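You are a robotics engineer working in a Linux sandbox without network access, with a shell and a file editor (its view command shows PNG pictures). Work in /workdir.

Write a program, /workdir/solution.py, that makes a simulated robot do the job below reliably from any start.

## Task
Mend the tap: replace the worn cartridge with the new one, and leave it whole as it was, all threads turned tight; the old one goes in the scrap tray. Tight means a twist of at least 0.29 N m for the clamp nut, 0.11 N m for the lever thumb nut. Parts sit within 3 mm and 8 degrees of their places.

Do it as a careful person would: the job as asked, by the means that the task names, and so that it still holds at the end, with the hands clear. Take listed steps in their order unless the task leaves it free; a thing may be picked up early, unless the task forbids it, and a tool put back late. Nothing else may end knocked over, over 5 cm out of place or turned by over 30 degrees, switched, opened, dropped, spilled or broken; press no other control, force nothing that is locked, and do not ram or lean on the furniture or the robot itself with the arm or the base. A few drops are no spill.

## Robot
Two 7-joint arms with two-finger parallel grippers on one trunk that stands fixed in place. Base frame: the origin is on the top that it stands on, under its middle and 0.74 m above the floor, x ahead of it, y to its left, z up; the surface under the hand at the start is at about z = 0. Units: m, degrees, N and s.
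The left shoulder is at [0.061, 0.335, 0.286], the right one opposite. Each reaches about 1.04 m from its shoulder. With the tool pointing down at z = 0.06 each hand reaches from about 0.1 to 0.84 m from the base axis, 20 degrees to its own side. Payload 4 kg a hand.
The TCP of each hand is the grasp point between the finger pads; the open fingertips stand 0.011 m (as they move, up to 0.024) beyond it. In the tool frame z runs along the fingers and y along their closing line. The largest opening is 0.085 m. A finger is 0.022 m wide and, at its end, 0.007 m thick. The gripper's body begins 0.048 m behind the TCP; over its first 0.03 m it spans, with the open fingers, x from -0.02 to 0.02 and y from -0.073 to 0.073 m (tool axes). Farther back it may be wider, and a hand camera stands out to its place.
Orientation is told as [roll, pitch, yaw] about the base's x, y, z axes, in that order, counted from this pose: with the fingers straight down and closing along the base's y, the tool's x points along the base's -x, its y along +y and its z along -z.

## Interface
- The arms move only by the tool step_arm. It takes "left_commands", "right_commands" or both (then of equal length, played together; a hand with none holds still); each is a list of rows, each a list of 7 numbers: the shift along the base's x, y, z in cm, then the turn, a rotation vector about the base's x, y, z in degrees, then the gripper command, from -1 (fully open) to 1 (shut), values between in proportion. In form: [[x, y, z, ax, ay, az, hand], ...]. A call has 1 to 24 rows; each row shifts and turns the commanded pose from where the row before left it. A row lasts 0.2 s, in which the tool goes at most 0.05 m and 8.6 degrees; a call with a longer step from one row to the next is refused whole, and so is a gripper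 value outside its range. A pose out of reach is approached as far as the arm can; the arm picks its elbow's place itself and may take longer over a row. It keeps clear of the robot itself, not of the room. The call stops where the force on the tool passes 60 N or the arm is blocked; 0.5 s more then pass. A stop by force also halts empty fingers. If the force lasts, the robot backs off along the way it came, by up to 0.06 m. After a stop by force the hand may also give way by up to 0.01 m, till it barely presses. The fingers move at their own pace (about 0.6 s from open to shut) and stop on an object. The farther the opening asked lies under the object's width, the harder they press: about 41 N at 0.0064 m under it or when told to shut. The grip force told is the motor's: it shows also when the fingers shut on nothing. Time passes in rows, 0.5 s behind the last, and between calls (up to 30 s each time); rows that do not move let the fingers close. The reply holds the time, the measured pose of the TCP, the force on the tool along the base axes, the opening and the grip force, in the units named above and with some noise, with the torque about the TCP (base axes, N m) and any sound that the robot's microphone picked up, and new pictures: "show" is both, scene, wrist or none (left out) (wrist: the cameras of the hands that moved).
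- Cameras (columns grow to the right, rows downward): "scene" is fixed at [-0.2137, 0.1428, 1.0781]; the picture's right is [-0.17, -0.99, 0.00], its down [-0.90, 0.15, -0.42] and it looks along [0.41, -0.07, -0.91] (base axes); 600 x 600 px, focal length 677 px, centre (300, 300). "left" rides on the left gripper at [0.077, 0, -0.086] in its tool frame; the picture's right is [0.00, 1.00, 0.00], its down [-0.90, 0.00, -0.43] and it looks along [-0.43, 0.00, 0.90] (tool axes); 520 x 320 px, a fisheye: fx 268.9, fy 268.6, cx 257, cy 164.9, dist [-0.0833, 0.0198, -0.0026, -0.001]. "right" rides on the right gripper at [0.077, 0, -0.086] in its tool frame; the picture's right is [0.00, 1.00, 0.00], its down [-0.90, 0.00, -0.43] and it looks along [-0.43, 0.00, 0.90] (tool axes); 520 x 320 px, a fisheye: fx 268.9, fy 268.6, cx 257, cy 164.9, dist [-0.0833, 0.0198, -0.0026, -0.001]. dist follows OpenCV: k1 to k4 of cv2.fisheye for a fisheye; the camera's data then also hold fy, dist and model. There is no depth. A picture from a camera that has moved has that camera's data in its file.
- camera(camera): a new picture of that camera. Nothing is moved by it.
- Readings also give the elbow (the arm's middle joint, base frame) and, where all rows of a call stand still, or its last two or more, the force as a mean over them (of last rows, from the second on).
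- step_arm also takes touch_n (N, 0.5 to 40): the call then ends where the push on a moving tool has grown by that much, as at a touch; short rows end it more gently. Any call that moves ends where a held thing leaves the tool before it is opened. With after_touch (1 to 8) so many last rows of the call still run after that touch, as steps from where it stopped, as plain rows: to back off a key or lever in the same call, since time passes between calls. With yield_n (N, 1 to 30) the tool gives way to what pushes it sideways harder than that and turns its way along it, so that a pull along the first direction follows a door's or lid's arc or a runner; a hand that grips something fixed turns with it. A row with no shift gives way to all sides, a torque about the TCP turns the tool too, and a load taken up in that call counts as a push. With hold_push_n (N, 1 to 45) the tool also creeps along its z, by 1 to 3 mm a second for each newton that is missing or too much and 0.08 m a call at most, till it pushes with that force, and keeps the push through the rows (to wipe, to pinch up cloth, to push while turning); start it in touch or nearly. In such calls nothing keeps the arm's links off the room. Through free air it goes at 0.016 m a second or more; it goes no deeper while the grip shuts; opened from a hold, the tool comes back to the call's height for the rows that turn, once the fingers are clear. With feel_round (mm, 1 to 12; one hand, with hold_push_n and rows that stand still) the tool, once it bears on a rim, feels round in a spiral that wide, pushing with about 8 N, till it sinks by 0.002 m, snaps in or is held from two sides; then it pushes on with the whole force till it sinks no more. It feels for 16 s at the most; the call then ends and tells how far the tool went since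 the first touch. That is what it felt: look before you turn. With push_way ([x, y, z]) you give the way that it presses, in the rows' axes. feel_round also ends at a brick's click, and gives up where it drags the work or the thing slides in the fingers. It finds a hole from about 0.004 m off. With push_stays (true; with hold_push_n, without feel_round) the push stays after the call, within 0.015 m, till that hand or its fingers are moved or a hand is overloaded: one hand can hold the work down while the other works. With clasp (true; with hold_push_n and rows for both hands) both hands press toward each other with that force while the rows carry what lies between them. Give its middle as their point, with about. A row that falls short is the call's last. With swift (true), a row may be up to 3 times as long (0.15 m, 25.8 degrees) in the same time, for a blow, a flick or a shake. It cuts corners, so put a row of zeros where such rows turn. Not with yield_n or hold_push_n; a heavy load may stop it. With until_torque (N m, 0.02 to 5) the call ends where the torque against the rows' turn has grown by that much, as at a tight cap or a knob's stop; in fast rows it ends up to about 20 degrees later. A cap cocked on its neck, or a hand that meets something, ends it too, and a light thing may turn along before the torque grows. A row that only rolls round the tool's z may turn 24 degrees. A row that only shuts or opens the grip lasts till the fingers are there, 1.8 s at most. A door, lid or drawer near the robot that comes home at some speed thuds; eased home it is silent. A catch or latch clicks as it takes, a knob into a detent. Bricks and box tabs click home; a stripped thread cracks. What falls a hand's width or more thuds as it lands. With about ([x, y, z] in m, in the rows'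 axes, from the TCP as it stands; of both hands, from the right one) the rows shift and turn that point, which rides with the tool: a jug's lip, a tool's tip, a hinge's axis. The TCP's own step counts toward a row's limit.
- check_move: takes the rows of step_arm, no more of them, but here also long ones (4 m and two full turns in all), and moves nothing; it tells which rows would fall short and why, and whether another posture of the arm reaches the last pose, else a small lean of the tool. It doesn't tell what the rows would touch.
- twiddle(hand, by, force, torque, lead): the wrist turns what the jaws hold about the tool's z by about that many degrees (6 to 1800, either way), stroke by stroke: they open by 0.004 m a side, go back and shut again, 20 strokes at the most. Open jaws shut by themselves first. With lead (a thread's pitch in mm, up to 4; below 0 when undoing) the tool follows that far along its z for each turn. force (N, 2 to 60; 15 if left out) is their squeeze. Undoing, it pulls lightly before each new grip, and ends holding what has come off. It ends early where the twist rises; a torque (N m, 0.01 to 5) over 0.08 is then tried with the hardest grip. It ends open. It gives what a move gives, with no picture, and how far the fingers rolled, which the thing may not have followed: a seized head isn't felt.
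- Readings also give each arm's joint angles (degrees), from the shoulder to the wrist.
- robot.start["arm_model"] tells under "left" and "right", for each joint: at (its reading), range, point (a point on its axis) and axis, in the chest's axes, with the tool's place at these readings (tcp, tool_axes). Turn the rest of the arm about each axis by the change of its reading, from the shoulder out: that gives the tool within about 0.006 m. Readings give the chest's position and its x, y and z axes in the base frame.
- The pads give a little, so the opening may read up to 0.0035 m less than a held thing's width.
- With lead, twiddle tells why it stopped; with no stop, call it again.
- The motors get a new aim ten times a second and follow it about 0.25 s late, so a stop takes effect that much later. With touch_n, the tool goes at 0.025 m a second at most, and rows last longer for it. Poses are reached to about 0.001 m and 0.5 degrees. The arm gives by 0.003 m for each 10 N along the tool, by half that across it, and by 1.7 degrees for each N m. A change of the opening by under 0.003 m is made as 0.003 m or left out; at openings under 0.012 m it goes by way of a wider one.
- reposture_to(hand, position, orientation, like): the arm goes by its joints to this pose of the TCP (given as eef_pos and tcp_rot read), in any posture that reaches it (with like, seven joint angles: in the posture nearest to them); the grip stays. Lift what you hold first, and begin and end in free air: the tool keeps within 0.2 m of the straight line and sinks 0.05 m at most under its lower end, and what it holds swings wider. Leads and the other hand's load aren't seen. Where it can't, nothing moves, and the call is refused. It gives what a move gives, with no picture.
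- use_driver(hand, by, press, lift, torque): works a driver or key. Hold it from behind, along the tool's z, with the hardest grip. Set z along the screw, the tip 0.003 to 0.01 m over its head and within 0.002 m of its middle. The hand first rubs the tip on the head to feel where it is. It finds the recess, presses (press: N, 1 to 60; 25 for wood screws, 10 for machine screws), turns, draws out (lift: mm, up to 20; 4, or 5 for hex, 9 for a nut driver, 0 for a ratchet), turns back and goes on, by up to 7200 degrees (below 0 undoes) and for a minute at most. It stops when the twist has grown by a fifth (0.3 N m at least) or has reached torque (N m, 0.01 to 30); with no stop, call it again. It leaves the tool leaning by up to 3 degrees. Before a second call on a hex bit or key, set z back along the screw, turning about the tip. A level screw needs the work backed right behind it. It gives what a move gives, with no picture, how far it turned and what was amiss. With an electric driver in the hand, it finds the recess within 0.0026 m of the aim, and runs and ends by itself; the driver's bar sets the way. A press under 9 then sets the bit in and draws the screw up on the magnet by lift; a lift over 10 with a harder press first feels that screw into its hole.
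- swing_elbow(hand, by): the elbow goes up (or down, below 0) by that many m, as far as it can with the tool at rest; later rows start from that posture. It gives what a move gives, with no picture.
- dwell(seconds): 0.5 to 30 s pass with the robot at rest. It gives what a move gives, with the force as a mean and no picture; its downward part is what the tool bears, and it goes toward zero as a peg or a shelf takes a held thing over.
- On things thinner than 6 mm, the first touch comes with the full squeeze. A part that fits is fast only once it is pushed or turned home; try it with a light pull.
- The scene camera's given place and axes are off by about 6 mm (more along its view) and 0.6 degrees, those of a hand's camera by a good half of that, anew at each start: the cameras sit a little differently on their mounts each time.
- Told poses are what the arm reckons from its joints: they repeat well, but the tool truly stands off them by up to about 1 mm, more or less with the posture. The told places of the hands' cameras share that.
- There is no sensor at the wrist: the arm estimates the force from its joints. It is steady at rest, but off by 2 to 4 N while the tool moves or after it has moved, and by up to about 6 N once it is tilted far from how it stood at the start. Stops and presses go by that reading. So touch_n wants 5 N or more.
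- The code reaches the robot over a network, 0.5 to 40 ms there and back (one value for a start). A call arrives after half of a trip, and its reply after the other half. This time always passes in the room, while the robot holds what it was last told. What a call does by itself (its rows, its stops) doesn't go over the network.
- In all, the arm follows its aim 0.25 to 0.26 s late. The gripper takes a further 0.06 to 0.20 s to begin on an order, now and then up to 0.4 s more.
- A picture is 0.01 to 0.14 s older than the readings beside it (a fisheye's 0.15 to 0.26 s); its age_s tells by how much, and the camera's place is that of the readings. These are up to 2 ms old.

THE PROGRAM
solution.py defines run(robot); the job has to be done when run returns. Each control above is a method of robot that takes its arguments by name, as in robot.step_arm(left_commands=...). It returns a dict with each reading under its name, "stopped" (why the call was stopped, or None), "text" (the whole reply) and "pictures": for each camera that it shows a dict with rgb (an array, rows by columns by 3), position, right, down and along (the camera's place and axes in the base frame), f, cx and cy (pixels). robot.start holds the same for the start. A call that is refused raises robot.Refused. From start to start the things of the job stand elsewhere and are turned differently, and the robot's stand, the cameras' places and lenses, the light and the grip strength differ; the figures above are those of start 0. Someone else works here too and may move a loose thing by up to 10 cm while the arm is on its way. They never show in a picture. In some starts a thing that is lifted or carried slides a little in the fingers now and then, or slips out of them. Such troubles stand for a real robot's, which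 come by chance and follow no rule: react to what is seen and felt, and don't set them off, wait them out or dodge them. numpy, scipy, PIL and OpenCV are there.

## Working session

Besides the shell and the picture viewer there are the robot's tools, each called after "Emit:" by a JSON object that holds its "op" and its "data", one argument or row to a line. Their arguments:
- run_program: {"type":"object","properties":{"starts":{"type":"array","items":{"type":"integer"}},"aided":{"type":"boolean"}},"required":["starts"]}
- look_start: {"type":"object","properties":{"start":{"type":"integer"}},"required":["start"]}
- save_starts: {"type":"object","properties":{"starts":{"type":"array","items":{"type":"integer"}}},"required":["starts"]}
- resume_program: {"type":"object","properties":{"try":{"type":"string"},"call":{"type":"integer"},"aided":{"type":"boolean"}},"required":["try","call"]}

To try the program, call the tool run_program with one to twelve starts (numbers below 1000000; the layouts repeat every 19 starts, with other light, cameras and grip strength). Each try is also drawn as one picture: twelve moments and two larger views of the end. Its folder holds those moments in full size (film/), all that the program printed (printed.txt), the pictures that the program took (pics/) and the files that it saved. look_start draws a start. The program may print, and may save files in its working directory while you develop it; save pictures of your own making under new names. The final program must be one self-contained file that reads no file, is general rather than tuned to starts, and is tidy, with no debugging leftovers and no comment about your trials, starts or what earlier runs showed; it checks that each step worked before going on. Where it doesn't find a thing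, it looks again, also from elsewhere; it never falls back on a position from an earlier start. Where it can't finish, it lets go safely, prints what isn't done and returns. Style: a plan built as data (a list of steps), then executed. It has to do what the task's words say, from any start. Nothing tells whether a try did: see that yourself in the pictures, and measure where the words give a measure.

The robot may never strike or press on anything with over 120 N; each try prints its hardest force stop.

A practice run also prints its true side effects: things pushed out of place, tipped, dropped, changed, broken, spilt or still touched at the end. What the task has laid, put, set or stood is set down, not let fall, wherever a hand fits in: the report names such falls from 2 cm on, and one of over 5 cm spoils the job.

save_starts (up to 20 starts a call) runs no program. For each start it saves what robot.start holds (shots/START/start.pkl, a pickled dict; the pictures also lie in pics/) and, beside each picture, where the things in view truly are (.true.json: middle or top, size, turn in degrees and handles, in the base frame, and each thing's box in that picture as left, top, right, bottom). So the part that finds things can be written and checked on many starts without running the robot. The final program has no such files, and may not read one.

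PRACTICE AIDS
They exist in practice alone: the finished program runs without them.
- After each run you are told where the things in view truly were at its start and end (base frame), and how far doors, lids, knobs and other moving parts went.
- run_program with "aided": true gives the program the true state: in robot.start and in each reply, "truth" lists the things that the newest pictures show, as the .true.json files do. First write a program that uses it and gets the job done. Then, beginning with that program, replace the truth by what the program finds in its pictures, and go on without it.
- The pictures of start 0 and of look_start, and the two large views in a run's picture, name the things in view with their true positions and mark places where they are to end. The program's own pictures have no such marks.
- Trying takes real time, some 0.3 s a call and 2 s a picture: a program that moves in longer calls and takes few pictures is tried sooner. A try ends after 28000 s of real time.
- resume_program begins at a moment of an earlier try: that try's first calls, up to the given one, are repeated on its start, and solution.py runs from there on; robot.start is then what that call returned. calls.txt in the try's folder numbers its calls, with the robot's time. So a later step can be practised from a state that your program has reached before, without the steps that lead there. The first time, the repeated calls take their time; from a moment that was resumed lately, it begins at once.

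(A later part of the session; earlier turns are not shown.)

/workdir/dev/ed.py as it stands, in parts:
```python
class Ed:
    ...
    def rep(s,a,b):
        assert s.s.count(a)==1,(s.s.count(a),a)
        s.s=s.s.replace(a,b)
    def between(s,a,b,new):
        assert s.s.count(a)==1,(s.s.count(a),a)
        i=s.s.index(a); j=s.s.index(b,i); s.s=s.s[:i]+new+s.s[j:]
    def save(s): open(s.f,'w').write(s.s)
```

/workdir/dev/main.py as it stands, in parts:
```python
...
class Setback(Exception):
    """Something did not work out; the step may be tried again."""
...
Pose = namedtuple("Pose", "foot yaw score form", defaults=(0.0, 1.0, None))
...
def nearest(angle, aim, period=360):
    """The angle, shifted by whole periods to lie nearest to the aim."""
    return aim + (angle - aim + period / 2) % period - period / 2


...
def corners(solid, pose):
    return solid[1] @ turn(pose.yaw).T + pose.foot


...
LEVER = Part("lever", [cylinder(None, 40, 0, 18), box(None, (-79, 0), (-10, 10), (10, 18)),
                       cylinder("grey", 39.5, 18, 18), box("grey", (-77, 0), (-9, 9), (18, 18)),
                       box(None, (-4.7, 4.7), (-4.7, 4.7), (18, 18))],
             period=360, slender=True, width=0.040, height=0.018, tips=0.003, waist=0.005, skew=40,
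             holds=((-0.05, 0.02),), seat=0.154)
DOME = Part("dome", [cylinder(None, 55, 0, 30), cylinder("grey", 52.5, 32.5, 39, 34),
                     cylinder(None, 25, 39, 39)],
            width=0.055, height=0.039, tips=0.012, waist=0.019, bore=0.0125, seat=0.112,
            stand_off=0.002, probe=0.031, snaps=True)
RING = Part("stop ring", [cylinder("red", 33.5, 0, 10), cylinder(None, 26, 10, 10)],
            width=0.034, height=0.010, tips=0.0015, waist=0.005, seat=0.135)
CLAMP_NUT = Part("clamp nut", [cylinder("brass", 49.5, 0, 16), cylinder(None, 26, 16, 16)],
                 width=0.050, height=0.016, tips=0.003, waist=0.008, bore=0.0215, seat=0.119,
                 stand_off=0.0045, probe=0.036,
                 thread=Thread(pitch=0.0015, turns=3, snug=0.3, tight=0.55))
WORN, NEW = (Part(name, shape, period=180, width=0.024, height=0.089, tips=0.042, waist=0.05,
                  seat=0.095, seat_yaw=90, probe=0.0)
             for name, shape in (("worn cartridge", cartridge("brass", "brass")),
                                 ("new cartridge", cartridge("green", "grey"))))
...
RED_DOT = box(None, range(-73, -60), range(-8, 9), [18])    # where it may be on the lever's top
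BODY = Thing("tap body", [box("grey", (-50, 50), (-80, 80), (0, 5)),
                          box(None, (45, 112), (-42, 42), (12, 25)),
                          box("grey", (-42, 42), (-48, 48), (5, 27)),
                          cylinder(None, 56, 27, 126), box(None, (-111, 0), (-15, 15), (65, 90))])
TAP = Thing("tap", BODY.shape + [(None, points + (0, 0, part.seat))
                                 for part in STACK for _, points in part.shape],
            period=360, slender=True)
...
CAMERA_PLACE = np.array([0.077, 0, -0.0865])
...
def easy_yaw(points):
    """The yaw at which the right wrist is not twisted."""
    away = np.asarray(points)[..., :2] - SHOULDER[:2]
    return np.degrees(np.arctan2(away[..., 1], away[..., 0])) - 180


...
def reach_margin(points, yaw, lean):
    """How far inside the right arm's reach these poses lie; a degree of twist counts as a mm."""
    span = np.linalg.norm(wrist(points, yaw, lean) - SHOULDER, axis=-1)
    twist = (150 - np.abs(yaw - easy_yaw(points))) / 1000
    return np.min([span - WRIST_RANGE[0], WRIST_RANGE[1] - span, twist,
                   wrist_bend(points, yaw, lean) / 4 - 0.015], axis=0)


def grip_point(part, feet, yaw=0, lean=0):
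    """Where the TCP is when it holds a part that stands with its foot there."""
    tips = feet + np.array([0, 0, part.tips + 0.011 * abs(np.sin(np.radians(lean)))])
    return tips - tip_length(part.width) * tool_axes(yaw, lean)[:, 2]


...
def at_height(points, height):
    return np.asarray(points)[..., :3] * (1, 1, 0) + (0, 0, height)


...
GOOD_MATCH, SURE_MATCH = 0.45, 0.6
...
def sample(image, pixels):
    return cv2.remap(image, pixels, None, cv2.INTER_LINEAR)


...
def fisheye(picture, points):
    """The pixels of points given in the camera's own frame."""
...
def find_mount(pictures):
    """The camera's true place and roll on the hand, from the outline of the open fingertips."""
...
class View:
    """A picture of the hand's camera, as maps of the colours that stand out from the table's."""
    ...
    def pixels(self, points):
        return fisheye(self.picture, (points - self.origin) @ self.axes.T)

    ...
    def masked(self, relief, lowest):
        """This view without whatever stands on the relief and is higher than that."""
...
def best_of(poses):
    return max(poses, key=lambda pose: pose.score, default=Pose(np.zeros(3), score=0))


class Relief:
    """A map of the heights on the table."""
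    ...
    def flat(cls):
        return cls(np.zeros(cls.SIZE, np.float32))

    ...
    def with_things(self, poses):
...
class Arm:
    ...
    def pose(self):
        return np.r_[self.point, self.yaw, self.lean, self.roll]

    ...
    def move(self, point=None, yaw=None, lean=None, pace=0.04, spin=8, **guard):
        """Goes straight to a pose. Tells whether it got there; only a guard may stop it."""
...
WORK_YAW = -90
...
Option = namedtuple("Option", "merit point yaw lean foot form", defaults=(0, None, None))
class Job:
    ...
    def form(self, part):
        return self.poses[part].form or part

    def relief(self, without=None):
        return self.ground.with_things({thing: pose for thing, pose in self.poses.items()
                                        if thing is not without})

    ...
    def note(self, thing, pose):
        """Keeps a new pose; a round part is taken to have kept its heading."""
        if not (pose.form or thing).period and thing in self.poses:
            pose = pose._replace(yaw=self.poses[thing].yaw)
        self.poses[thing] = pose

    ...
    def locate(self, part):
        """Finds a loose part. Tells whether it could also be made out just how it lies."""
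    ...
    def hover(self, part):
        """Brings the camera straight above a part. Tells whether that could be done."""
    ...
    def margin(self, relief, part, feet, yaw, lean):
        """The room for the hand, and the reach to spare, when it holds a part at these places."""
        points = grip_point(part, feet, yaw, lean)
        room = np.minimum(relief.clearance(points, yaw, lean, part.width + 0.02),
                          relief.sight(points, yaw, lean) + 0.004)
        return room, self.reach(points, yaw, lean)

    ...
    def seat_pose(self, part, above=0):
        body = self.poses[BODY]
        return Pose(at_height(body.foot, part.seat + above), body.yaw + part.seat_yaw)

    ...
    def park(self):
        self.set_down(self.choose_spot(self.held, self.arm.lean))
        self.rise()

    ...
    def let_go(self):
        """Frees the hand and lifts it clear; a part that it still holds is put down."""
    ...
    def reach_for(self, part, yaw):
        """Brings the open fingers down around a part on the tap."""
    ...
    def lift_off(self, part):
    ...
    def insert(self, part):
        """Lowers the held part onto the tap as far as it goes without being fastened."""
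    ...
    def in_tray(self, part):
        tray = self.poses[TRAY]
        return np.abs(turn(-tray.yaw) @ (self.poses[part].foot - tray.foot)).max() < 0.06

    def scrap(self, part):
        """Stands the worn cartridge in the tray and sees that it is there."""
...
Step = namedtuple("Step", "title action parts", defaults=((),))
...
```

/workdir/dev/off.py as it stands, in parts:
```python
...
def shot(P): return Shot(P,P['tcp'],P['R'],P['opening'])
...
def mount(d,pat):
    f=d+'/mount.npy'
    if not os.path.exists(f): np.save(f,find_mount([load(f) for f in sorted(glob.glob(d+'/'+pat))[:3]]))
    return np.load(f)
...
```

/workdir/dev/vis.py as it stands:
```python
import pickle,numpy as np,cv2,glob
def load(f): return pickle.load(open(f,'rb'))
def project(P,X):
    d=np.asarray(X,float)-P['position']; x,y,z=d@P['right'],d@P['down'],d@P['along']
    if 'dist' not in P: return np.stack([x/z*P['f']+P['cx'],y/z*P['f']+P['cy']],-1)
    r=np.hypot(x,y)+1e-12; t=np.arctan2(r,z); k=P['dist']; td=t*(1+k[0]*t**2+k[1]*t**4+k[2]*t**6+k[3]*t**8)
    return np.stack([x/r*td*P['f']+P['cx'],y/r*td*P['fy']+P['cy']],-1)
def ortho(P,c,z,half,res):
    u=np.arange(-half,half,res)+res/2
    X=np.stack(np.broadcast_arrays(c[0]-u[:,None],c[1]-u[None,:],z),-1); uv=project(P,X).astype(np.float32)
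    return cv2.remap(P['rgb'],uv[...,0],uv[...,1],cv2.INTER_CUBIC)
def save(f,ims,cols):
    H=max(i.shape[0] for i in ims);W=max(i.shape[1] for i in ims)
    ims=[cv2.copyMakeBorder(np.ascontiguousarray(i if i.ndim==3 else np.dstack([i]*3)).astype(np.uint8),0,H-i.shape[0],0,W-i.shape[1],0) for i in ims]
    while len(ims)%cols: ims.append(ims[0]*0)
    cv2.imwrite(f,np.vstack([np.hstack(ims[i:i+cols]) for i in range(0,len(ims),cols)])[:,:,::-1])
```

```bash
cd /workdir && sed -n 900,1400p dev/main.py; cat dev/ed.py dev/build.sh
```

```text
                failures = sum(old.lean == lean and abs(old.yaw - yaw) < 35
                               and np.linalg.norm(old.foot - foot) < 0.004 for old in self.blocked)
                merit = (min(room, 0.015) + 3 * min(room, 0) + min(reach, 0.01) - lean / 1000
                         - 0.015 * failures - cost)
                if reach > 0.005 and room > -0.01:
                    options.append(Option(merit, grip_point(held, foot, yaw, lean), yaw, lean, foot, held))
        return self.best_in_reach(options)

    def choose_spot(self, part, lean, next_lean=0):
        """A roomy place near the tap to put the held part down at a lean and to take it again."""
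        form, relief, options = self.form(part), self.relief(without=part), []
        leans = {0, round(lean), next_lean}
        feet = Relief.cells()[::2, ::2]
        feet = feet[feet[..., 0] > IN_FRONT]
        for yaw in ALL_YAWS if np.ptp([*leans]) > 3 else PARKING_YAWS:
            room, reach = np.min([self.margin(relief, form, feet, yaw, each) for each in leans], 0)
            outline = [corner for solid in form.shape if solid[0]
                       for corner in corners(solid, Pose(0, yaw - self.held_yaw))]
            space = np.min([relief.gap(feet + corner, 0) for corner in outline], axis=0)
            spare = np.min([room + 0.02, space, reach / 2], axis=0)
            costs = (np.linalg.norm(feet - self.poses[BODY].foot, axis=1) + abs(yaw - WORK_YAW) / 1500
                     + 20 * np.maximum(0.04 - spare, 0) + 4 * np.maximum(0.07 - spare, 0))
            points = grip_point(form, feet, yaw, lean)
            options += [Option(-costs[i], points[i], yaw, lean, feet[i])
                        for i in np.flatnonzero(np.min([room, space, reach], axis=0) > 0.005)]
        spot = self.best_in_reach(options)
        if not spot:
            raise Setback(f"there is no room to put the {part.name} down")
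        return spot

    def choose_tray_spot(self, part):
        """A place in the tray, as near its middle as the arm allows."""
        tray, relief, options = self.poses[TRAY], self.relief(without=part), []
        for x, y in product(np.linspace(-TRAY_PLAY, TRAY_PLAY, 5), repeat=2):
            foot = tray.foot + turn(tray.yaw) @ (x, y, TRAY_FLOOR)
            for yaw, lean in product(easy_yaw(foot) + np.arange(-60, 91, 30), (0, -4, -8)):
                merit = (5 * min(*self.margin(relief, part, foot, yaw, lean), 0.012) - np.hypot(x, y)
                         - abs(lean) / 500 - abs(yaw - self.arm.yaw) / 1e5)
                options.append(Option(merit, grip_point(part, foot, yaw, lean), yaw, lean, foot))
        return self.best_in_reach(options)

    # Handling

    def rise(self):
        if self.arm.point[2] < TRAVEL - 0.002:
            self.arm.move_to_height(TRAVEL)

    def travel(self, point, yaw, lean=0):
        """Goes up, and across to above a point."""
        self.rise()
        self.arm.glide(at_height(point, TRAVEL), yaw, lean)

    def go_to_lookout(self, point, yaw):
        self.rise()
        if not self.held:
            self.arm.opening = FULL_OPENING
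        self.arm.raise_elbow()
        self.arm.move(point, yaw, 0)

    def seat_pose(self, part, above=0):
        body = self.poses[BODY]
        return Pose(at_height(body.foot, part.seat + above), body.yaw + part.seat_yaw)

    def take_hold(self, part):
        self.mounted.discard(part)
        self.held, self.held_yaw = part, self.arm.yaw - self.poses[part].yaw

    def release(self, pose):
        part, self.held = self.held, None
        self.arm.open(max(self.form(part).width, self.arm.gripped) + 0.015)
        self.poses[part] = pose

    def leave_on_tap(self, part):
        self.mounted.add(part)
        self.release(self.seat_pose(part))

    def pick(self, part, hand):
        """Closes in on a loose part, watching it, and grips it. Tells whether that could be done."""
        arm, form, point, yaw = self.arm, hand.form, hand.point, hand.yaw
        self.poses[part] = self.poses[part]._replace(foot=hand.foot, form=form)
        arm.opening = form.width + 0.02
        self.travel(point, yaw, hand.lean)
        clear = form.height - form.tips + 0.006
        arm.move_to_height(point[2] + clear + 0.03)
        for above in np.linspace(clear, 0, int(clear / 0.03) + 2):
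            if arm.lower(point[2] + above, pace=0.004) > point[2] + above + SEATED:
                return False
            pose = self.look().refine(form, self.poses[part])
            if pose.score > GOOD_MATCH:
                yaw += pose.yaw - self.poses[part].yaw
                self.note(part, pose)
                point = grip_point(form, pose.foot, yaw, hand.lean)
                arm.move(point + (0, 0, above), yaw, hand.lean)
            elif part not in self.doubtful:
                return False
        arm.grip(form.width, any_way=part in self.doubtful)
        self.take_hold(part)
        return True

    def holds_square(self, form):
        askew = abs(nearest(self.held_yaw - form.facing, 0, 180)) if form.period else 0
        return askew < 15 and abs(self.arm.gripped - form.width) < 0.004

    def fetch(self, part):
        """Ends with the part upright in an upright hand, and its heading known."""
        for _ in range(TRIES):
            self.arm.opening = part.width + 0.02
            certain, hand = self.locate(part), self.choose_hand(part)
            if not hand:
                raise Setback(f"the {part.name} is out of reach")
            self.blocked.append(hand)
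            if not self.pick(part, hand):
                self.doubtful.add(part)
                continue
            self.blocked.pop()
            if certain and hand.form is part and not hand.lean:
                return
            if certain and hand.form.after and self.holds_square(hand.form):
                self.turn_over(part)
            else:
                self.park()
        raise Setback(f"the {part.name} could not be picked up")

    def set_down(self, spot):
        """Sets the held part down by feel, however it may have slid in the fingers."""
        self.travel(spot.point, spot.yaw, spot.lean)
        self.arm.move_to_height(spot.point[2] + 0.04)
        self.arm.lower(spot.point[2] - 0.008)
        self.release(Pose(spot.foot, spot.yaw - self.held_yaw, form=self.form(self.held)))

    def park(self):
        self.set_down(self.choose_spot(self.held, self.arm.lean))
        self.rise()

    def turn_over(self, part):
        """Turns the held part, a quarter at a time, until it lies flat or stands."""
        if self.form(part).after is LEVER:
            self.set_down(self.choose_spot(part, self.arm.lean))
        else:
            self.tumble(part)
        if part is LEVER:
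            self.topple(part)
        elif self.form(part).after:
            self.regrip(part, grip_point(self.form(part), self.poses[part].foot), 0)
            self.tumble(part)
        self.rise()

    def regrip(self, part, point, lean):
        """Takes a new grip on the part that lies between the open fingers."""
        arm = self.arm
        arm.move_to_height(arm.point[2] + 0.005)
        arm.glide(point + (0, 0, 0.005), arm.yaw, lean)
        if arm.lower(point[2]) > point[2] + SEATED:
            raise Setback(f"the fingers do not get around the {part.name}")
        arm.grip(self.form(part).width)
        self.take_hold(part)

    def tumble(self, part):
        """Gives the held part a quarter turn: grips it at one lean and sets it down at another."""
        form = self.form(part)
        held_yaw = nearest(self.held_yaw, 0)
        leans = TURNING_LEANS[::-1] if part in (WORN, NEW) and abs(held_yaw) > 90 else TURNING_LEANS
        start, end = quarter_turn(form, leans)
        spot = self.choose_spot(part, self.arm.lean, leans[0])
        self.set_down(spot)
        self.regrip(part, spot.foot + turn(spot.yaw) @ start, leans[0])
        self.poses[part] = (Pose(spot.foot, spot.yaw + 90, form=FALLEN[LEVER][int(held_yaw > 0)])
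                            if part is LEVER else Pose(spot.foot, spot.yaw, form=form.after))
        self.take_hold(part)
        spot = self.choose_spot(part, leans[1])
        self.set_down(spot._replace(point=spot.foot + turn(spot.yaw) @ end))

    def topple(self, part):
        """Nudges the lever, which stands on the rim of its hub, over onto its foot."""
        arm, pose, level = self.arm, self.poses[part], 0.035 + tip_length(0)
        ahead = turn(pose.yaw)[:, 1]
        arm.move_to_height(level + 0.025)
        arm.open(0)
        arm.glide(at_height(pose.foot - 0.035 * ahead, level + 0.025), arm.yaw, 0)
        arm.lower(level, pace=0.004)
        arm.move(arm.point + 0.045 * ahead, pace=0.012)
        self.poses[part] = Pose(pose.foot + 0.025 * ahead, pose.yaw)

    def let_go(self):
        """Frees the hand and lifts it clear; a part that it still holds is put down."""
        arm, part = self.arm, self.held
        if not part:
            if arm.gripped:
                arm.open(arm.gripped + 0.015)
        elif not arm.gripped:
            self.release(Pose(at_height(arm.point, 0), arm.yaw - self.held_yaw))
        elif (abs(arm.gripped - self.form(part).width) > 0.004
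              and np.hypot(*(arm.point - self.poses[BODY].foot)[:2]) < 0.01):
            arm.lower(grip_point(part, self.seat_pose(part).foot)[2])
            self.leave_on_tap(part)
        else:
            self.park()
        self.rise()

    # Working on the tap

    def reach_for(self, part, yaw):
        """Brings the open fingers down around a part on the tap."""
        arm, point = self.arm, grip_point(part, self.seat_pose(part).foot)
        arm.opening = part.width + 0.02
        self.travel(point, yaw)
        arm.move_to_height(point[2] + part.height - part.tips + 0.01)
        if arm.lower(point[2], pace=0.004) > point[2] + 0.008:
            raise Setback(f"the fingers do not get around the {part.name}")

    def swing_back(self, part, yaw, above):
        """Takes a new grip on a nut that stands that far above its seat."""
        self.arm.open(part.width + 0.012)
        self.arm.move(yaw=yaw, lean=0, spin=20)
        self.arm.rest(1)
        self.arm.move(grip_point(part, self.seat_pose(part, above).foot), yaw, 0)

    def comes_along(self):
        """Tries the gripped nut with a light pull."""
        arm = self.arm
        start, before = arm.point, arm.height
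        arm.move(start + (0, 0, 0.004))
        if arm.height - before > 0.0025:
            return True
        arm.move(start)
        return False

    def unscrew(self, part):
        arm, rise = self.arm, part.thread.pitch * np.ptp(STROKE) / 360
        for stroke in range(2 * part.thread.turns + 6):
            self.swing_back(part, STROKE[0], min(stroke * rise, part.stand_off))
            arm.grip(part.width)
            arm.move(arm.point + (0, 0, rise), STROKE[1], spin=20)
            if self.comes_along():
                return
        raise Setback(f"the {part.name} does not come off its thread")

    def lift_off(self, part):
        arm = self.arm
        self.reach_for(part, nearest(self.poses[BODY].yaw, -180, 180) if part is LEVER else WORK_YAW)
        if part.thread:
            self.unscrew(part)
        else:
            arm.grip(part.width)
        self.take_hold(part)
        arm.move(arm.point + (0, 0, 0.02), pace=0.004)
        self.rise()

    def wiggle(self, part):
        """Turns a keyed part to and fro under a light push until it drops in."""
        arm = self.arm
        yaw, rests = arm.yaw, arm.height
        pushed = at_height(arm.point, rests - 0.005)
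        for angle in (side * size for size in range(3, 25, 3) for side in (1, -1)):
            if not arm.move(pushed, yaw + angle, 0, spin=1.5, until_torque=0.45):
                break
            if arm.height < rests - 0.0025:
                break
        arm.move_to_height(arm.height + 0.001)

    def feel_round(self, part):
        self.arm.rest(3, hold_push_n=8, feel_round=4)

    def insert(self, part):
        """Lowers the held part onto the tap as far as it goes without being fastened."""
        arm, seat = self.arm, self.seat_pose(part, part.stand_off)
        point = grip_point(part, seat.foot)
        yaw = nearest(seat.yaw + self.held_yaw, easy_yaw(point), part.period or 360)
        yaw = yaw if part.period else STROKE[1] if part.thread else np.clip(yaw, *STROKE)
        self.travel(point, yaw)
        arm.rest(2)
        arm.move(at_height(point, TRAVEL), yaw, 0)
        remedies = [self.feel_round, self.wiggle] * 2 if part.period else [self.feel_round] * 2
        while arm.lower(point[2] - 0.005) > point[2] + SEATED:
            if not remedies:
                raise Setback(f"the {part.name} does not go down to its place")
            remedies.pop(0)(part)

    def screw_on(self, part):
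        """Starts the held nut on its thread, runs it down and tightens it."""
        arm, thread = self.arm, part.thread
        arm.move(at_height(arm.point, arm.height - 0.0015), STROKE[0], spin=15)
        arm.move_to_height(arm.height)
        if self.comes_along():
            raise Setback(f"the {part.name} has not caught its thread")
        self.leave_on_tap(part)
        to_go = thread.turns - np.ptp(STROKE) / 360
        for _ in range(4 * thread.turns):
            self.swing_back(part, STROKE[1], max(to_go, 0) * thread.pitch)
            arm.grip(part.width)
            sink = np.clip(to_go, 0, 0.5) * thread.pitch
            free = arm.move(arm.point - (0, 0, sink), STROKE[0], spin=15, until_torque=thread.snug)
            to_go -= (STROKE[1] - arm.yaw) / 360
            if to_go < (-0.5 if free else 0.25):
                break
        for _ in range(3):
            self.swing_back(part, -120, 0)
            stop = arm.call("twiddle", hand=arm.side, by=360, force=60, torque=thread.tight,
                            lead=1000 * thread.pitch)
            arm.resync()
            if "rose to the torque" in stop:
                return arm.open(part.width + 0.02)
        raise Setback(f"the {part.name} does not get tight")

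    def touch_top(self, part, force=None):
        """Sets the fingertips on a part, presses it if asked to, and tells how high it stands."""
        arm = self.arm
        top = self.seat_pose(part, part.height + tip_length(part.probe)).foot
        arm.move_to_height(top[2] + 0.015)
        arm.open(part.probe)
        arm.rest(1)
        arm.move(top + (0, 0, 0.012), lean=0)
        excess = arm.lower(top[2] - 0.006) - top[2]
        if force:
            arm.rest(8, hold_push_n=force)
            arm.move_to_height(top[2] + 0.03)
            arm.rest(1)
        return excess

    def snap_home(self, part):
        for force in (40, 45, 45):
            if not self.arm.snapped:
                self.touch_top(part, force)
        if not self.arm.snapped:
            raise Setback(f"the {part.name} does not snap home")

    # The steps of the plan

    def clear_left_arm(self):
        left = Arm(self.robot, "left")
        swing = np.angle(complex(*(np.array(LEFT_REST[:2]) - SHOULDER[:2] * (1, -1)))
                         / complex(*(left.point[:2] - SHOULDER[:2] * (1, -1))), deg=True)
        twist = left.read("joint angles")[6]
        left.move(LEFT_REST, left.yaw + swing + twist - np.clip(twist, -90, 90), 0)
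        self.arm = Arm(self.robot, "right")

    def survey(self):
        """Finds the tap, the tray and the new cartridge, and maps the free table."""
        self.poses, shots = {}, []
        for point, yaw in LOOKOUTS[:3]:
            self.go_to_lookout(point, yaw)
            shots.append(self.arm.shoot())
        self.mount = find_mount([shot.picture for shot in shots])
        views = [View(shot, self.mount) for shot in shots]
        self.search(TAP, views)
        tap = self.poses.pop(TAP)
        for yaw in (STROKE[0], STROKE[0] + 90, STROKE[0] + 180):
            self.arm.move(at_height(tap.foot, 0.27), yaw, 0)
            views.append(self.look())
        ways = [[view.refine(TAP, Pose(tap.foot, nearest(tap.yaw + half_turn, 0)), reach=0.012)
                 for view in views[-3:]] for half_turn in (0, 180)]
        fits = max(ways, key=lambda way: sum(fit.score for fit in way))
        if min(fits[0].score, fits[2].score) < GOOD_MATCH:
            raise Setback("the tap does not show clearly from above")
        self.poses[BODY] = Pose((fits[0].foot + fits[2].foot) / 2, np.median([f.yaw for f in fits]))
        for part in self.mounted:
            self.poses[part] = self.seat_pose(part)
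        self.search(TRAY, views)
        self.search(NEW, views)
        self.ground = Relief.surveyed(views, self.poses)

    def centre_on_stem(self):
        """Takes the tap's axis from the bared thumb nut, seen from two opposite sides."""
        seat, fits = self.seat_pose(THUMB_NUT), []
        self.arm.opening = 0.06
        for yaw in (STROKE[0] + 180, STROKE[0]):
            self.travel(seat.foot, yaw)
            self.arm.move(grip_point(THUMB_NUT, seat.foot) + (0, 0, 0.025))
            fits.append(self.look().refine(THUMB_NUT, seat, reach=0.005))
        if min(fit.score for fit in fits) < GOOD_MATCH:
            raise Setback("the thumb nut does not show on the tap")
        axis = at_height((fits[0].foot + fits[1].foot) / 2, 0)
        self.poses[BODY] = self.poses[BODY]._replace(foot=axis)

    def take_off(self, part):
        if part in self.mounted:
            self.lift_off(part)
            self.park()
        else:
            self.locate(part)

    def in_tray(self, part):
        tray = self.poses[TRAY]
        return np.abs(turn(-tray.yaw) @ (self.poses[part].foot - tray.foot)).max() < 0.06

    def scrap(self, part):
        """Stands the worn cartridge in the tray and sees that it is there."""
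        if part in self.mounted:
            self.lift_off(part)
        elif self.locate(part) and self.in_tray(part):
            return
        else:
            self.fetch(part)
        for _ in range(3):
            tray, spot = self.poses[TRAY], self.choose_tray_spot(part)
            if not spot:
                raise Setback("the tray is out of reach")
            self.travel(spot.point, spot.yaw, spot.lean)
            seen = self.scan(self.look(), TRAY, tray.foot, 0.1)
            if seen.score > GOOD_MATCH:
                self.note(TRAY, seen)
                if np.linalg.norm(seen.foot - tray.foot) < 0.006:
                    break
            else:
                self.search(TRAY)
        else:
            raise Setback("the tray is not where it was")
        self.set_down(spot)
        self.rise()
        if self.look().refine(part, self.poses[part], reach=0.02).score < GOOD_MATCH:
            raise Setback(f"the {part.name} does not stand in the tray")

    def fit(self, part):
        """Puts a part on the tap, fastens it and feels that it is home."""
        if part in self.mounted:
            self.take_off(part)
        self.fetch(part)
        self.arm.snapped = False
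        self.insert(part)
        if part.thread:
            self.screw_on(part)
        else:
            self.leave_on_tap(part)
        if part.snaps:
            self.snap_home(part)
        if part.probe is not None and abs(self.touch_top(part)) > SEATED:
            raise Setback(f"the {part.name} is not at its place")
        self.rise()

    def straighten(self, part):
        """Turns the lever, within its play on the stem, until it points along the spout."""
        seat = self.seat_pose(part)
        yaw = nearest(seat.yaw, -180, 180)
        for _ in range(3):
            self.travel(seat.foot, yaw)
            seen = self.look().refine(part, seat, reach=0.003)
            self.note(part, seen)
            if seen.score < GOOD_MATCH:
                raise Setback(f"the {part.name} does not show on the tap")
            if abs(seen.yaw - seat.yaw) < 3:
                return
            self.reach_for(part, yaw + seen.yaw - seat.yaw)
            self.arm.grip(part.width)
            self.arm.move(yaw=yaw, spin=2, until_torque=0.3)
            self.arm.open(part.width + 0.015)
        raise Setback(f"the {part.name} does not point along the spout")

    def withdraw(self):
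        self.arm.opening = FULL_OPENING
        self.arm.move_to_height(TRAVEL + 0.03)
        self.arm.move(*LOOKOUTS[0])

    def carry_out(self, step):
        for attempt in range(TRIES):
            try:
                if attempt:
                    self.let_go()
                return step.action(self, *step.parts)
            except Setback:
                if attempt == TRIES - 1:
                    raise
                self.doubtful.update(step.parts)


Step = namedtuple("Step", "title action parts", defaults=((),))

PLAN = [
    Step("move the left arm aside", Job.clear_left_arm),
    Step("find the tap, the tray and the new cartridge", Job.survey),
    Step("take off the cap", Job.take_off, (CAP,)),
    Step("centre on the stem", Job.centre_on_stem),
    *(Step(f"take off the {part.name}", Job.take_off, (part,)) for part in STACK[-2::-1]),
    Step("put the worn cartridge in the scrap tray", Job.scrap, (WORN,)),
    *(Step(f"fit the {part.name}", Job.fit, (part,)) for part in (NEW, CLAMP_NUT, RING, DOME, LEVER)),
    Step("straighten the lever", Job.straighten, (LEVER,)),
    *(Step(f"fit the {part.name}", Job.fit, (part,)) for part in (THUMB_NUT, CAP)),
    Step("take the hand away", Job.withdraw),
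]


def run(robot):
    job = Job(robot)
    for index, step in enumerate(PLAN):
        try:
            job.carry_out(step)
        except (Setback, robot.Refused) as reason:
            print(f"Stopped: {reason}.")
            print("Not done: " + "; ".join(left.title for left in PLAN[index:]) + ".")
            try:
                job.let_go()
            except (Setback, robot.Refused) as hindrance:
                print(f"The hand could not be cleared: {hindrance}.")
            return
    print("The tap is mended and the worn cartridge is in the scrap tray.")
class Ed:
    def __init__(s,f='dev/main.py'): s.f=f; s.s=open(f).read()
    def rep(s,a,b):
        assert s.s.count(a)==1,(s.s.count(a),a)
        s.s=s.s.replace(a,b)
    def between(s,a,b,new):
        assert s.s.count(a)==1,(s.s.count(a),a)
        i=s.s.index(a); j=s.s.index(b,i); s.s=s.s[:i]+new+s.s[j:]
    def save(s): open(s.f,'w').write(s.s)
cd /workdir; cat dev/main.py dev/tail.py $1 > solution.py; python -c "import ast;ast.parse(open('solution.py').read())"
```

```bash
cd /workdir && cat dev/tail.py dev/x3.py dev/off.py dev/t4.py dev/sum.py; ls runs | tail -30; ls runs/036_start115 | head -20
```

```text
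# ======== dev tail
import pickle, sys, traceback
_LOG=open('log.txt','w'); _T={}; _S=dict(n=0,miny=0,setbacks=[],t=0)
_FULL={CAP:'lever cap',THUMB_NUT:'lever thumb nut',LEVER:'tap lever',DOME:'tap dome',RING:'heat stop ring',CLAMP_NUT:'clamp nut',WORN:'worn cartridge',NEW:'new cartridge',TRAY:'scrap tray'}
def _L(*a): print(*a,file=_LOG,flush=True)
def _who():
    f=sys._getframe(2); out=[]
    while f:
        n=f.f_code.co_name
        if n in ('carry_out','run'): break
        if n not in('play','call','move','move_to_height','<lambda>') and not n.startswith('_'): out.append(n)
        f=f.f_back
    return '<'.join(out[:3])
_call=Arm.call
def _c(s,control,**k):
    stop=_call(s,control,**k); r=s.reply; h=s.side; _S['n']+=1; _S['t']=r['t']
    f=lambda k,m=1,d=1:' '.join(f'{v*m:.{d}f}' for v in np.atleast_1d(r[h+'_'+k]))
    extra=[l[:150] for l in r['text'].split('\n') if not l.startswith(("left_","right_","t:","chest","left joints","right joints","stops so far","hardest"))]
    _L(f"{_S['n']} {_who()} t{r['t']:.0f} p {f('eef_pos',1000)} r {f('tcp_rot')} F {f('contact_force',1,0)} T {r[h+'_ft_torque'][2]:.2f} o {f('opening',1000)} g{f('grasp_force',1,0)} q7 {r[h+'_joint angles'][6]:.0f} q5 {r[h+'_joint angles'][4]:.0f} q6 {r[h+'_joint angles'][5]:.0f} ey {r[h+'_elbow'][1]:.2f}",extra or '')
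    if h=='right': _S['miny']=min(_S['miny'],r['right_elbow'][1])
    if r.get('pictures'):
        for t in r.get('truth') or []:
            if 'centre' in t: _T[t['name']]=t
        for cam,P in r['pictures'].items():
            P=dict(P); P.update(tcp=np.array(r[h+'_eef_pos']),R=tool_axes(*r[h+'_tcp_rot'][::-1]),truth=r.get('truth'),opening=r[h+'_opening'])
            pickle.dump(P,open(f"{_S['n']:03d}_{_who().split('<')[-1]}.pkl",'wb'))
    return stop
Arm.call=_c
_cf=Arm.can_follow
def _f(s,*p):
    ok=_cf(s,*p); _S['n']+=1
    if not ok: _L(f"{_S['n']} check X",np.round(p[-1]*[1000,1000,1000,1,1,1]))
    return ok
Arm.can_follow=_f
def _true(thing):
    t=_T.get(_FULL.get(thing))
    if not t: return None
    c=np.array([*t['centre'][:2],t['foot_top_z'][0]]); y=t['yaw']
    if thing is LEVER: y+=90; c[:2]+=(0.03 if t['tilt']<45 else -0.03 if t['tilt']>135 else 0)*np.array([np.cos(np.radians(y)),np.sin(np.radians(y))])
    return c,y,t['tilt']
_note=Job.note
def _n(s,thing,pose):
    t=_true(thing); old=s.poses.get(thing)
    _L('   NOTE',thing.name,f'{pose.score:.2f}','inv' if pose.form in UPSIDE_DOWN.values() else 'side' if getattr(pose.form,'after',None) else 'up',np.round(pose.foot*1000,1),round(float(pose.yaw),1),*(['err',np.round((pose.foot-t[0])*1000,1),round(float(nearest(pose.yaw-t[1],0,thing.period or 1e-9)),1),'tilt',t[2]] if t else []),'MOVED' if old and np.linalg.norm(old.foot-pose.foot)>0.012 else '','@'+sys._getframe(1).f_code.co_name,_S['n'])
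    _note(s,thing,pose)
Job.note=_n
_init=Setback.__init__
def _i(s,*a): _L('   SETBACK',*a); _S['setbacks'].append(f"{_S['n']}:{a[0][:60]}"); _init(s,*a)
Setback.__init__=_i
_co=Job.carry_out
def _o(s,step):
    _S['job']=s; _L('##',step.title); _co(s,step)
    if step.action in(Job.survey,Job.centre_on_stem):
        t=_T.get('tap dome'); _L('   AXIS',np.round(s.poses[BODY].foot*1000,1),s.poses[BODY].yaw,t and t['centre'],'mount',np.round(s.mount*[1000,1000,1000,1],1))
Job.carry_out=_o
_run=run
def run(robot):
    try: _run(robot)
    except Exception: print(traceback.format_exc()[-900:])
    print('t',round(_S['t']),'calls',_S['n'],'elbow',round(_S['miny'],2),len(_S['setbacks']),'setbacks')


# ======== drop injection
import os, zlib
_D=dict(due=None,plan=None,rng=None); _RATE=0.3
_th=Job.take_hold
def _t(s,part):
    _th(s,part); who=sys._getframe(1).f_code.co_name; _D['due']=None
    if _D['plan'] is None:
        rng=_D['rng']=np.random.default_rng(zlib.crc32(s.robot.start['pictures']['scene']['rgb'].tobytes()))
        _D['plan']={(p,w) for p in (*STACK,WORN,NEW) for w in ('lift_off','pick') if rng.random()<_RATE and (p,w) not in((WORN,'pick'),(NEW,'lift_off'))}
    if (part,who) in _D['plan'] and part not in s.doubtful:
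        _D['plan'].discard((part,who)); _D['due']=_D['rng'].uniform(0.4,3.5)+(who=='lift_off'); _D['part']=part
Job.take_hold=_t
_play=Arm.play
def _p(s,steps,**o):
    if _D['due'] is not None and s.gripped and not o:
        k=max(int(_D['due']/0.2),0)
        if k<len(steps):
            _D['due']=None; w=s.gripped
            rows=s.commands(list(steps[:k+2]))['right_commands']
            for r in rows[k:]: r[6]=float(1-2*(w+0.004)/FULL_OPENING)
            if len(rows)<k+2: rows.append([0,0,0,0,0,0,rows[-1][6]])
            s.call('step_arm',right_commands=rows); _L('   DROP',_D['part'].name,np.round(s.read('eef_pos')*1000),_S['n'])
            _play(s,np.zeros((1,6)))
            return 'left the tool'
        _D['due']-=0.2*len(steps)+0.5
    elif o.get('touch_n'): _D['due']=None
    return _play(s,steps,**o)
Arm.play=_p
import sys; sys.path.insert(0,'dev')
import numpy as np, cv2, glob, time, os
from vis import load, save
import main as M
from main import *
np.set_printoptions(precision=2,suppress=True,linewidth=200)
FULL={CAP:'lever cap',THUMB_NUT:'lever thumb nut',LEVER:'tap lever',DOME:'tap dome',RING:'heat stop ring',CLAMP_NUT:'clamp nut',WORN:'worn cartridge',NEW:'new cartridge',TRAY:'scrap tray'}
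SHORT=dict(cap=CAP,thumb=THUMB_NUT,lever=LEVER,dome=DOME,ring=RING,clamp=CLAMP_NUT,worn=WORN,new=NEW)
def shot(P): return Shot(P,P['tcp'],P['R'],P['opening'])
def truth(P,part):
    t=[x for x in P['truth'] if x['name']==FULL[part] and 'centre' in x]
    if not t: return None
    t=t[0]; c=np.array([*t['centre'][:2],t['foot_top_z'][0]]); y=t['yaw']
    if part is LEVER: y+=90; c[:2]+=0.03*np.array([np.cos(np.radians(y)),np.sin(np.radians(y))])
    return Pose(c,y)
def mount(d,pat):
    f=d+'/mount.npy'
    if not os.path.exists(f): np.save(f,find_mount([load(f) for f in sorted(glob.glob(d+'/'+pat))[:3]]))
    return np.load(f)
def overlay(v,things=(),sc=1):
    im=cv2.resize(v.picture['rgb'],None,fx=sc,fy=sc,interpolation=cv2.INTER_CUBIC).copy()
    for shape,pose in things:
        for s in shape:
            if s[0]: cv2.polylines(im,[cv2.convexHull(np.int32(((v.pixels(corners(s,pose))+0.5)*sc-0.5)*16))],True,(255,255,0),1,shift=4)
    return im
import sys,re,pickle; sys.path.insert(0,'dev')
from off import *
def job_of(d):
    c=d+'/job.pk'
    if not os.path.exists(c):
        fs=sorted(glob.glob(d+'/0*.pkl'))[:6]; m=mount(d,'00*_survey.pkl'); Ps=[load(f) for f in fs]
        views=[View(shot(P),m) for P in Ps]
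        t=lambda p:[x for x in (truth(P,p) for P in Ps) if x][0]
        bare=np.max([sample(v.bare,v.pixels(Relief.cells())) for v in views],axis=0)
        pickle.dump((bare,tuple(t(DOME))[:2],tuple(t(TRAY))[:2],tuple(t(NEW))[:2]),open(c,'wb'))
    bare,dome,tray,new=pickle.load(open(c,'rb'))
    j=Job(None); j.poses={BODY:Pose(at_height(dome[0],0),0),TRAY:Pose(*tray),NEW:Pose(*new)}
    class V:
        pass
    v=V(); v.bare=bare; v.pixels=lambda c: np.float32(np.dstack(np.meshgrid(np.arange(280),np.arange(200))))
    j.ground=Relief.surveyed([v],j.poses); return j
def show(j,masks):
    h=j.relief().heights; im=np.dstack([np.clip(h*1500,0,200)]*3).astype(np.uint8)
    for c,m in enumerate(masks): im[...,c][cv2.resize(np.uint8(m),(280,200),interpolation=0)>0]=255
    return cv2.resize(im[::-1,::-1],None,fx=1.4,fy=1.4,interpolation=0)
if __name__=='__main__':
    ims=[]
    for s in (39,40,42,43,44,45,46,47,48,49,50,51):
        j=job_of(f'runs/031_start{s}'); r=j.relief(); feet=Relief.cells()[::2,::2]; A=B=False
        for yaw in PARKING_YAWS:
            room,reach=np.min([j.margin(r,CLAMP_NUT,feet,yaw,l) for l in (0,50,-40)],axis=0)
            A=A|((room>0.005)&(reach>0.005)); B=B|(room>0.005)
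        ims.append(show(j,[A,A&False,B]))
    save('dev/a.png',ims,4)
import sys,glob,re,os
for d in sorted(sum((glob.glob(a) for a in sys.argv[1:]),[])):
    print('==',os.path.basename(d),open(d+'/printed.txt').read().strip().replace('\n',' | ')[:90] if os.path.exists(d+'/printed.txt') else '')
    out=[]; hot=False; title=''; prev=None
    def flush():
        if hot: print('  ',title,':',' '.join(out)[:420])
    for l in open(d+'/log.txt'):
        if l.startswith('##'): flush(); out=[]; hot=False; title=l[3:].strip().replace('the ','').replace('take off','off')[:18]; prev=None
        elif 'DROP' in l: hot=True; out.append('DROP'+l.split()[-1])
        elif 'SETBACK' in l:
            hot=True
            if not(out and out[-1].startswith('DROP')): out.append('['+l.strip()[8:].replace('the ','')[:34]+']')
        elif 'NOTE' in l and ('@examine' in l or '@locate' in l):
            m=re.match(r'   NOTE \D+ (\d\.\d+) (\w+)',l); t=re.search(r'tilt (\d+)',l); er=re.search(r'err \[ *(\S+) +(\S+)',l)
            e=round((float(er[1])**2+float(er[2])**2)**.5) if er else -1
            if m[2]!='up': hot=True
            out.append(f"{'X' if '@examine' in l else 'L'}{m[2]}{m[1][1:]}/{t[1] if t else '?'}"+(f'e{e}' if e>5 else ''))
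        elif l[0].isdigit():
            w=l.split()[1]
            for k in ('tumble','topple','park'):
                if k in w and prev!=k: out.append(k[:4]); prev=k
            if 'leant' in l or 'blocked' in l: hot=True; out.append('!!HIT'+l.split()[0])
            if 'locate' in w: prev=None
    flush()
034_start106
034_start107
034_start108
034_start109
034_start110
034_start111
035_start200
035_start201
035_start202
035_start203
035_start204
035_start205
035_start206
035_start207
035_start208
035_start209
035_start210
035_start211
036_start112
036_start113
036_start114
036_start115
036_start116
036_start117
036_start118
036_start119
036_start120
036_start121
036_start122
036_start123
003_survey.pkl
005_survey.pkl
007_survey.pkl
009_look.pkl
011_look.pkl
013_look.pkl
029_look.pkl
033_look.pkl
149_look.pkl
151_look.pkl
153_look.pkl
155_look.pkl
157_look.pkl
159_look.pkl
219_look.pkl
221_look.pkl
223_look.pkl
225_look.pkl
227_look.pkl
229_look.pkl
```

```bash
cd /workdir && cp dev/main.py dev/main_v7.py && cp dev/main.py solution.py && cat > dev/cov.py <<'E'
import sys; sys.path.insert(0,'dev')
from t4 import *
ims=[]
for s in (112,113,115,117,118,123):
    d=f'runs/036_start{s}'
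    fs=sorted(glob.glob(d+'/0*.pkl'))[:6]; m=mount(d,'00*_survey.pkl'); Ps=[load(f) for f in fs]
    views=[View(shot(P),m) for P in Ps]
    cells=Relief.cells()
    bare=np.max([sample(v.bare,v.pixels(cells)) for v in views],axis=0)>0.5
    seen=np.max([sample(v.clear,v.pixels(cells)) for v in views],axis=0)>0.5
    reach=np.zeros(Relief.SIZE,bool)
    for lean in (0,24,48):
        for yaw in range(-330,0,30):
            reach|=reach_margin(at_height(cells,0.03),yaw,lean)>0.005
    im=np.dstack([seen*90+bare*120]*3).astype(np.uint8)
    e=cv2.Canny(np.uint8(reach)*255,50,100)>0; im[e]=(255,0,0)
    for x in np.arange(0,0.8,0.2):
        for y in np.arange(-0.6,0.7,0.2):
            i,j=np.int32(np.round((np.array([x,y])-Relief.CORNER)/Relief.STEP)); im[i-1:i+1,j-1:j+1]=(0,255,0) if abs(x)+abs(y)>1e-6 else (255,255,0)
    ims.append(cv2.resize(im[::-1,::-1],None,fx=1.8,fy=1.8,interpolation=0))
save('dev/a.png',ims,3)
E
python dev/cov.py
```

```text
(no output)
```

View /workdir/dev/a.png

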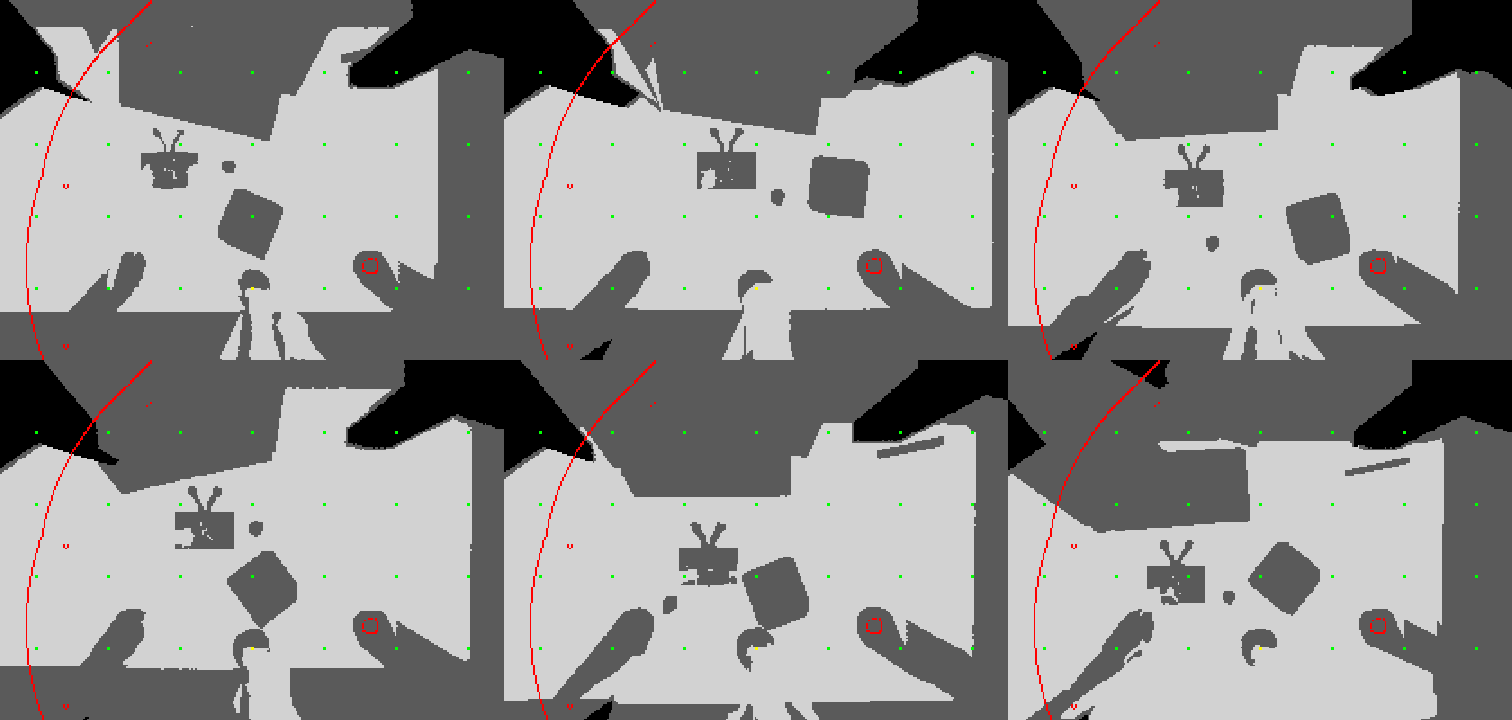

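```bash
cd /workdir && cat > dev/e40.py <<'E'
import sys; sys.path.insert(0,'dev')
from ed import Ed
e=Ed()
e.between('LOOKOUTS = [','Option = ','''SURVEY = [((0.33, 0.0, 0.42), -90), ((0.52, -0.27, 0.36), -90), ((0.36, -0.2, 0.40), -180),
          ((0.30, 0.15, 0.42), -180)]
LOOKOUTS = [((0.42, -0.1, 0.36), -265), ((0.22, 0.08, 0.38), -130), ((0.26, 0.18, 0.36), -265),
            *reversed(SURVEY)]

''')
e.s=e.s.replace('reversed(LOOKOUTS)','LOOKOUTS')
e.rep('in LOOKOUTS[:3]:','in SURVEY:')
e.rep('self.arm.move(*LOOKOUTS[0])','self.arm.move(*SURVEY[0])')
e.between('        if best_of(unchecked).score > SURE_MATCH:','    def hover(','''        likeliest = best_of(unchecked)
        if likeliest.score > SURE_MATCH or not self.rescue_from_tap(part):
            if not unchecked:
                raise Setback(f"the {part.name} is not to be seen")
            self.note(part, likeliest)
        return False

    def rescue_from_tap(self, part):
        """Tries with a grip whether a lost part has fallen back onto the tap, and takes it off."""
        self.poses[part] = self.seat_pose(part)
        try:
            self.lift_off(part)
        except Setback:
            self.let_go()
            return False
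        self.park()
        return True

''')
e.between('    def in_tray(','    def scrap(','')
e.rep('''        elif self.locate(part) and self.in_tray(part):
            return
''','')
e.save()
E
python dev/e40.py && awk 'length>100{print FNR": "length}' dev/main.py && grep -n "LOOKOUTS\|SURVEY" dev/main.py && grep -n "dropped\|let fall\|set down" -r runs/03[46]_*/*.txt | head
```

```text
339: 101
397: 105
399: 101
476: 101
617: 103
700: 101
840: 103
890: 101
896: 102
908: 111
916: 107
931: 102
947: 101
988: 101
1150: 101
1378: 102
725:SURVEY = [((0.33, 0.0, 0.42), -90), ((0.52, -0.27, 0.36), -90), ((0.36, -0.2, 0.40), -180),
727:LOOKOUTS = [((0.42, -0.1, 0.36), -265), ((0.22, 0.08, 0.38), -130), ((0.26, 0.18, 0.36), -265),
728:            *reversed(SURVEY)]
773:        for point, yaw in LOOKOUTS:
795:        for point, yaw in LOOKOUTS:
1250:        for point, yaw in SURVEY:
1355:        self.arm.move(*SURVEY[0])
```

```bash
cd /workdir && cat > dev/e41.py <<'E'
import sys; sys.path.insert(0,'dev')
from ed import Ed
e=Ed()
e.rep('''    mount = min((np.r_[CAMERA_PLACE + (a, b, c), 0] for a in shifts for b in shifts for c in shifts),
''','''    mount = min((np.r_[CAMERA_PLACE + shift, 0] for shift in product(shifts, repeat=3)),
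''')
e.rep('''        lens = np.array([[picture["f"], 0, picture["cx"]], [0, picture["fy"], picture["cy"]], [0, 0, 1]])
''','''        lens = np.diag([picture["f"], picture["fy"], 1.0])
        lens[:2, 2] = picture["cx"], picture["cy"]
''')
e.rep('''        flat = cv2.fisheye.undistortPoints(pixels.reshape(1, -1, 2), lens, np.array(picture["dist"]))
''','''        flat = cv2.fisheye.undistortPoints(pixels.reshape(1, -1, 2), lens, np.r_[picture["dist"]])
''')
e.rep('''            return sample(self.colours["red"], self.pixels(corners(RED_DOT, pose)[None])).max() > 0.3
''','''            dot = self.pixels(corners(RED_DOT, pose)[None])
            return sample(self.colours["red"], dot).max() > 0.3
''')
e.rep('''        return {f"{self.side}_commands": [[float(value) for value in (*step, hand)] for step in steps]}
''','''        return {f"{self.side}_commands": [np.r_[step, hand].tolist() for step in steps]}
''')
e.rep('''        for *point, yaw, lean in np.linspace(self.pose[:5], np.r_[point, yaw, lean], stages + 1)[1:]:
''','''        way = np.linspace(self.pose[:5], np.r_[point, yaw, lean], stages + 1)
        for *point, yaw, lean in way[1:]:
''')
e.rep('''                options.append(Option(margin - abs(yaw - self.arm.yaw) / 1e5 - above / 10, point, yaw))
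''','''                merit = margin - abs(yaw - self.arm.yaw) / 1e5 - above / 10
                options.append(Option(merit, point, yaw))
''')
e.rep('''            options = [other for other in options if (other.yaw, other.lean) != (best.yaw, best.lean)
''','''            options = [other for other in options
                       if (other.yaw, other.lean) != (best.yaw, best.lean)
''')
e.rep('''        pose, form, relief, options = self.poses[part], self.form(part), self.relief(without=part), []
        easy = easy_yaw(pose.foot)
''','''        pose, form, relief = self.poses[part], self.form(part), self.relief(without=part)
        easy, options = easy_yaw(pose.foot), []
''')
e.rep('''            cost = abs(twist) / 50000 + 0.015 * bool(along) + 0.02 * bool(form.after and askew and form.period)
''','''            cost = (abs(twist) / 50000 + 0.015 * bool(along)
                    + 0.02 * bool(form.after and askew and form.period))
''')
e.rep('''                    options.append(Option(merit, grip_point(held, foot, yaw, lean), yaw, lean, foot, held))
''','''                    point = grip_point(held, foot, yaw, lean)
                    options.append(Option(merit, point, yaw, lean, foot, held))
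''')
e.rep('''            costs = (np.linalg.norm(feet - self.poses[BODY].foot, axis=1) + abs(yaw - WORK_YAW) / 1500
                     + 20 * np.maximum(0.04 - spare, 0) + 4 * np.maximum(0.07 - spare, 0))
''','''            costs = (np.linalg.norm(feet - self.poses[BODY].foot, axis=1)
                     + abs(yaw - WORK_YAW) / 1500
                     + 20 * np.maximum(0.04 - spare, 0) + 4 * np.maximum(0.07 - spare, 0))
''')
e.rep('''                merit = (5 * min(*self.margin(relief, part, foot, yaw, lean), 0.012) - np.hypot(x, y)
                         - abs(lean) / 500 - abs(yaw - self.arm.yaw) / 1e5)
''','''                merit = (5 * min(*self.margin(relief, part, foot, yaw, lean), 0.012)
                         - np.hypot(x, y) - abs(lean) / 500 - abs(yaw - self.arm.yaw) / 1e5)
''')
e.rep('''        """Closes in on a loose part, watching it, and grips it. Tells whether that could be done."""
''','''        """Closes in on a loose part, watching it, and grips it. Tells whether it could."""
''')
e.rep('''        arm = self.arm
        self.reach_for(part, nearest(self.poses[BODY].yaw, -180, 180) if part is LEVER else WORK_YAW)
''','''        arm, along_spout = self.arm, nearest(self.poses[BODY].yaw, -180, 180)
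        self.reach_for(part, along_spout if part is LEVER else WORK_YAW)
''')
e.rep('''    *(Step(f"fit the {part.name}", Job.fit, (part,)) for part in (NEW, CLAMP_NUT, RING, DOME, LEVER)),
''','''    *(Step(f"fit the {part.name}", Job.fit, (part,))
      for part in (NEW, CLAMP_NUT, RING, DOME, LEVER)),
''')
e.save()
E
python dev/e41.py && awk 'length>100{print FNR": "length": "$0}' dev/main.py; cp dev/main.py solution.py; python - <<'E'
import sys; sys.path.insert(0,'dev')
from off import *
import main_v7 as O
fs=sorted(glob.glob('runs/036_start115/0*.pkl'))[:3]; Ps=[load(f) for f in fs]
print(find_mount(Ps)*1000, O.find_mount(Ps)*1000)
m=find_mount(Ps); r=Relief.flat().with_things({TAP:Pose(np.array([0.3,0.1,0]))})
a=View(shot(Ps[0]),m).masked(r,0.005).clear; b=O.View(shot(Ps[0]),m).masked(r,0.005).clear
print((a!=b).sum(),a.mean())
E
```

```text
[  73.64    4.76  -82.93 -210.22] [  73.64    4.76  -82.93 -210.22]
0 0.73474157
```

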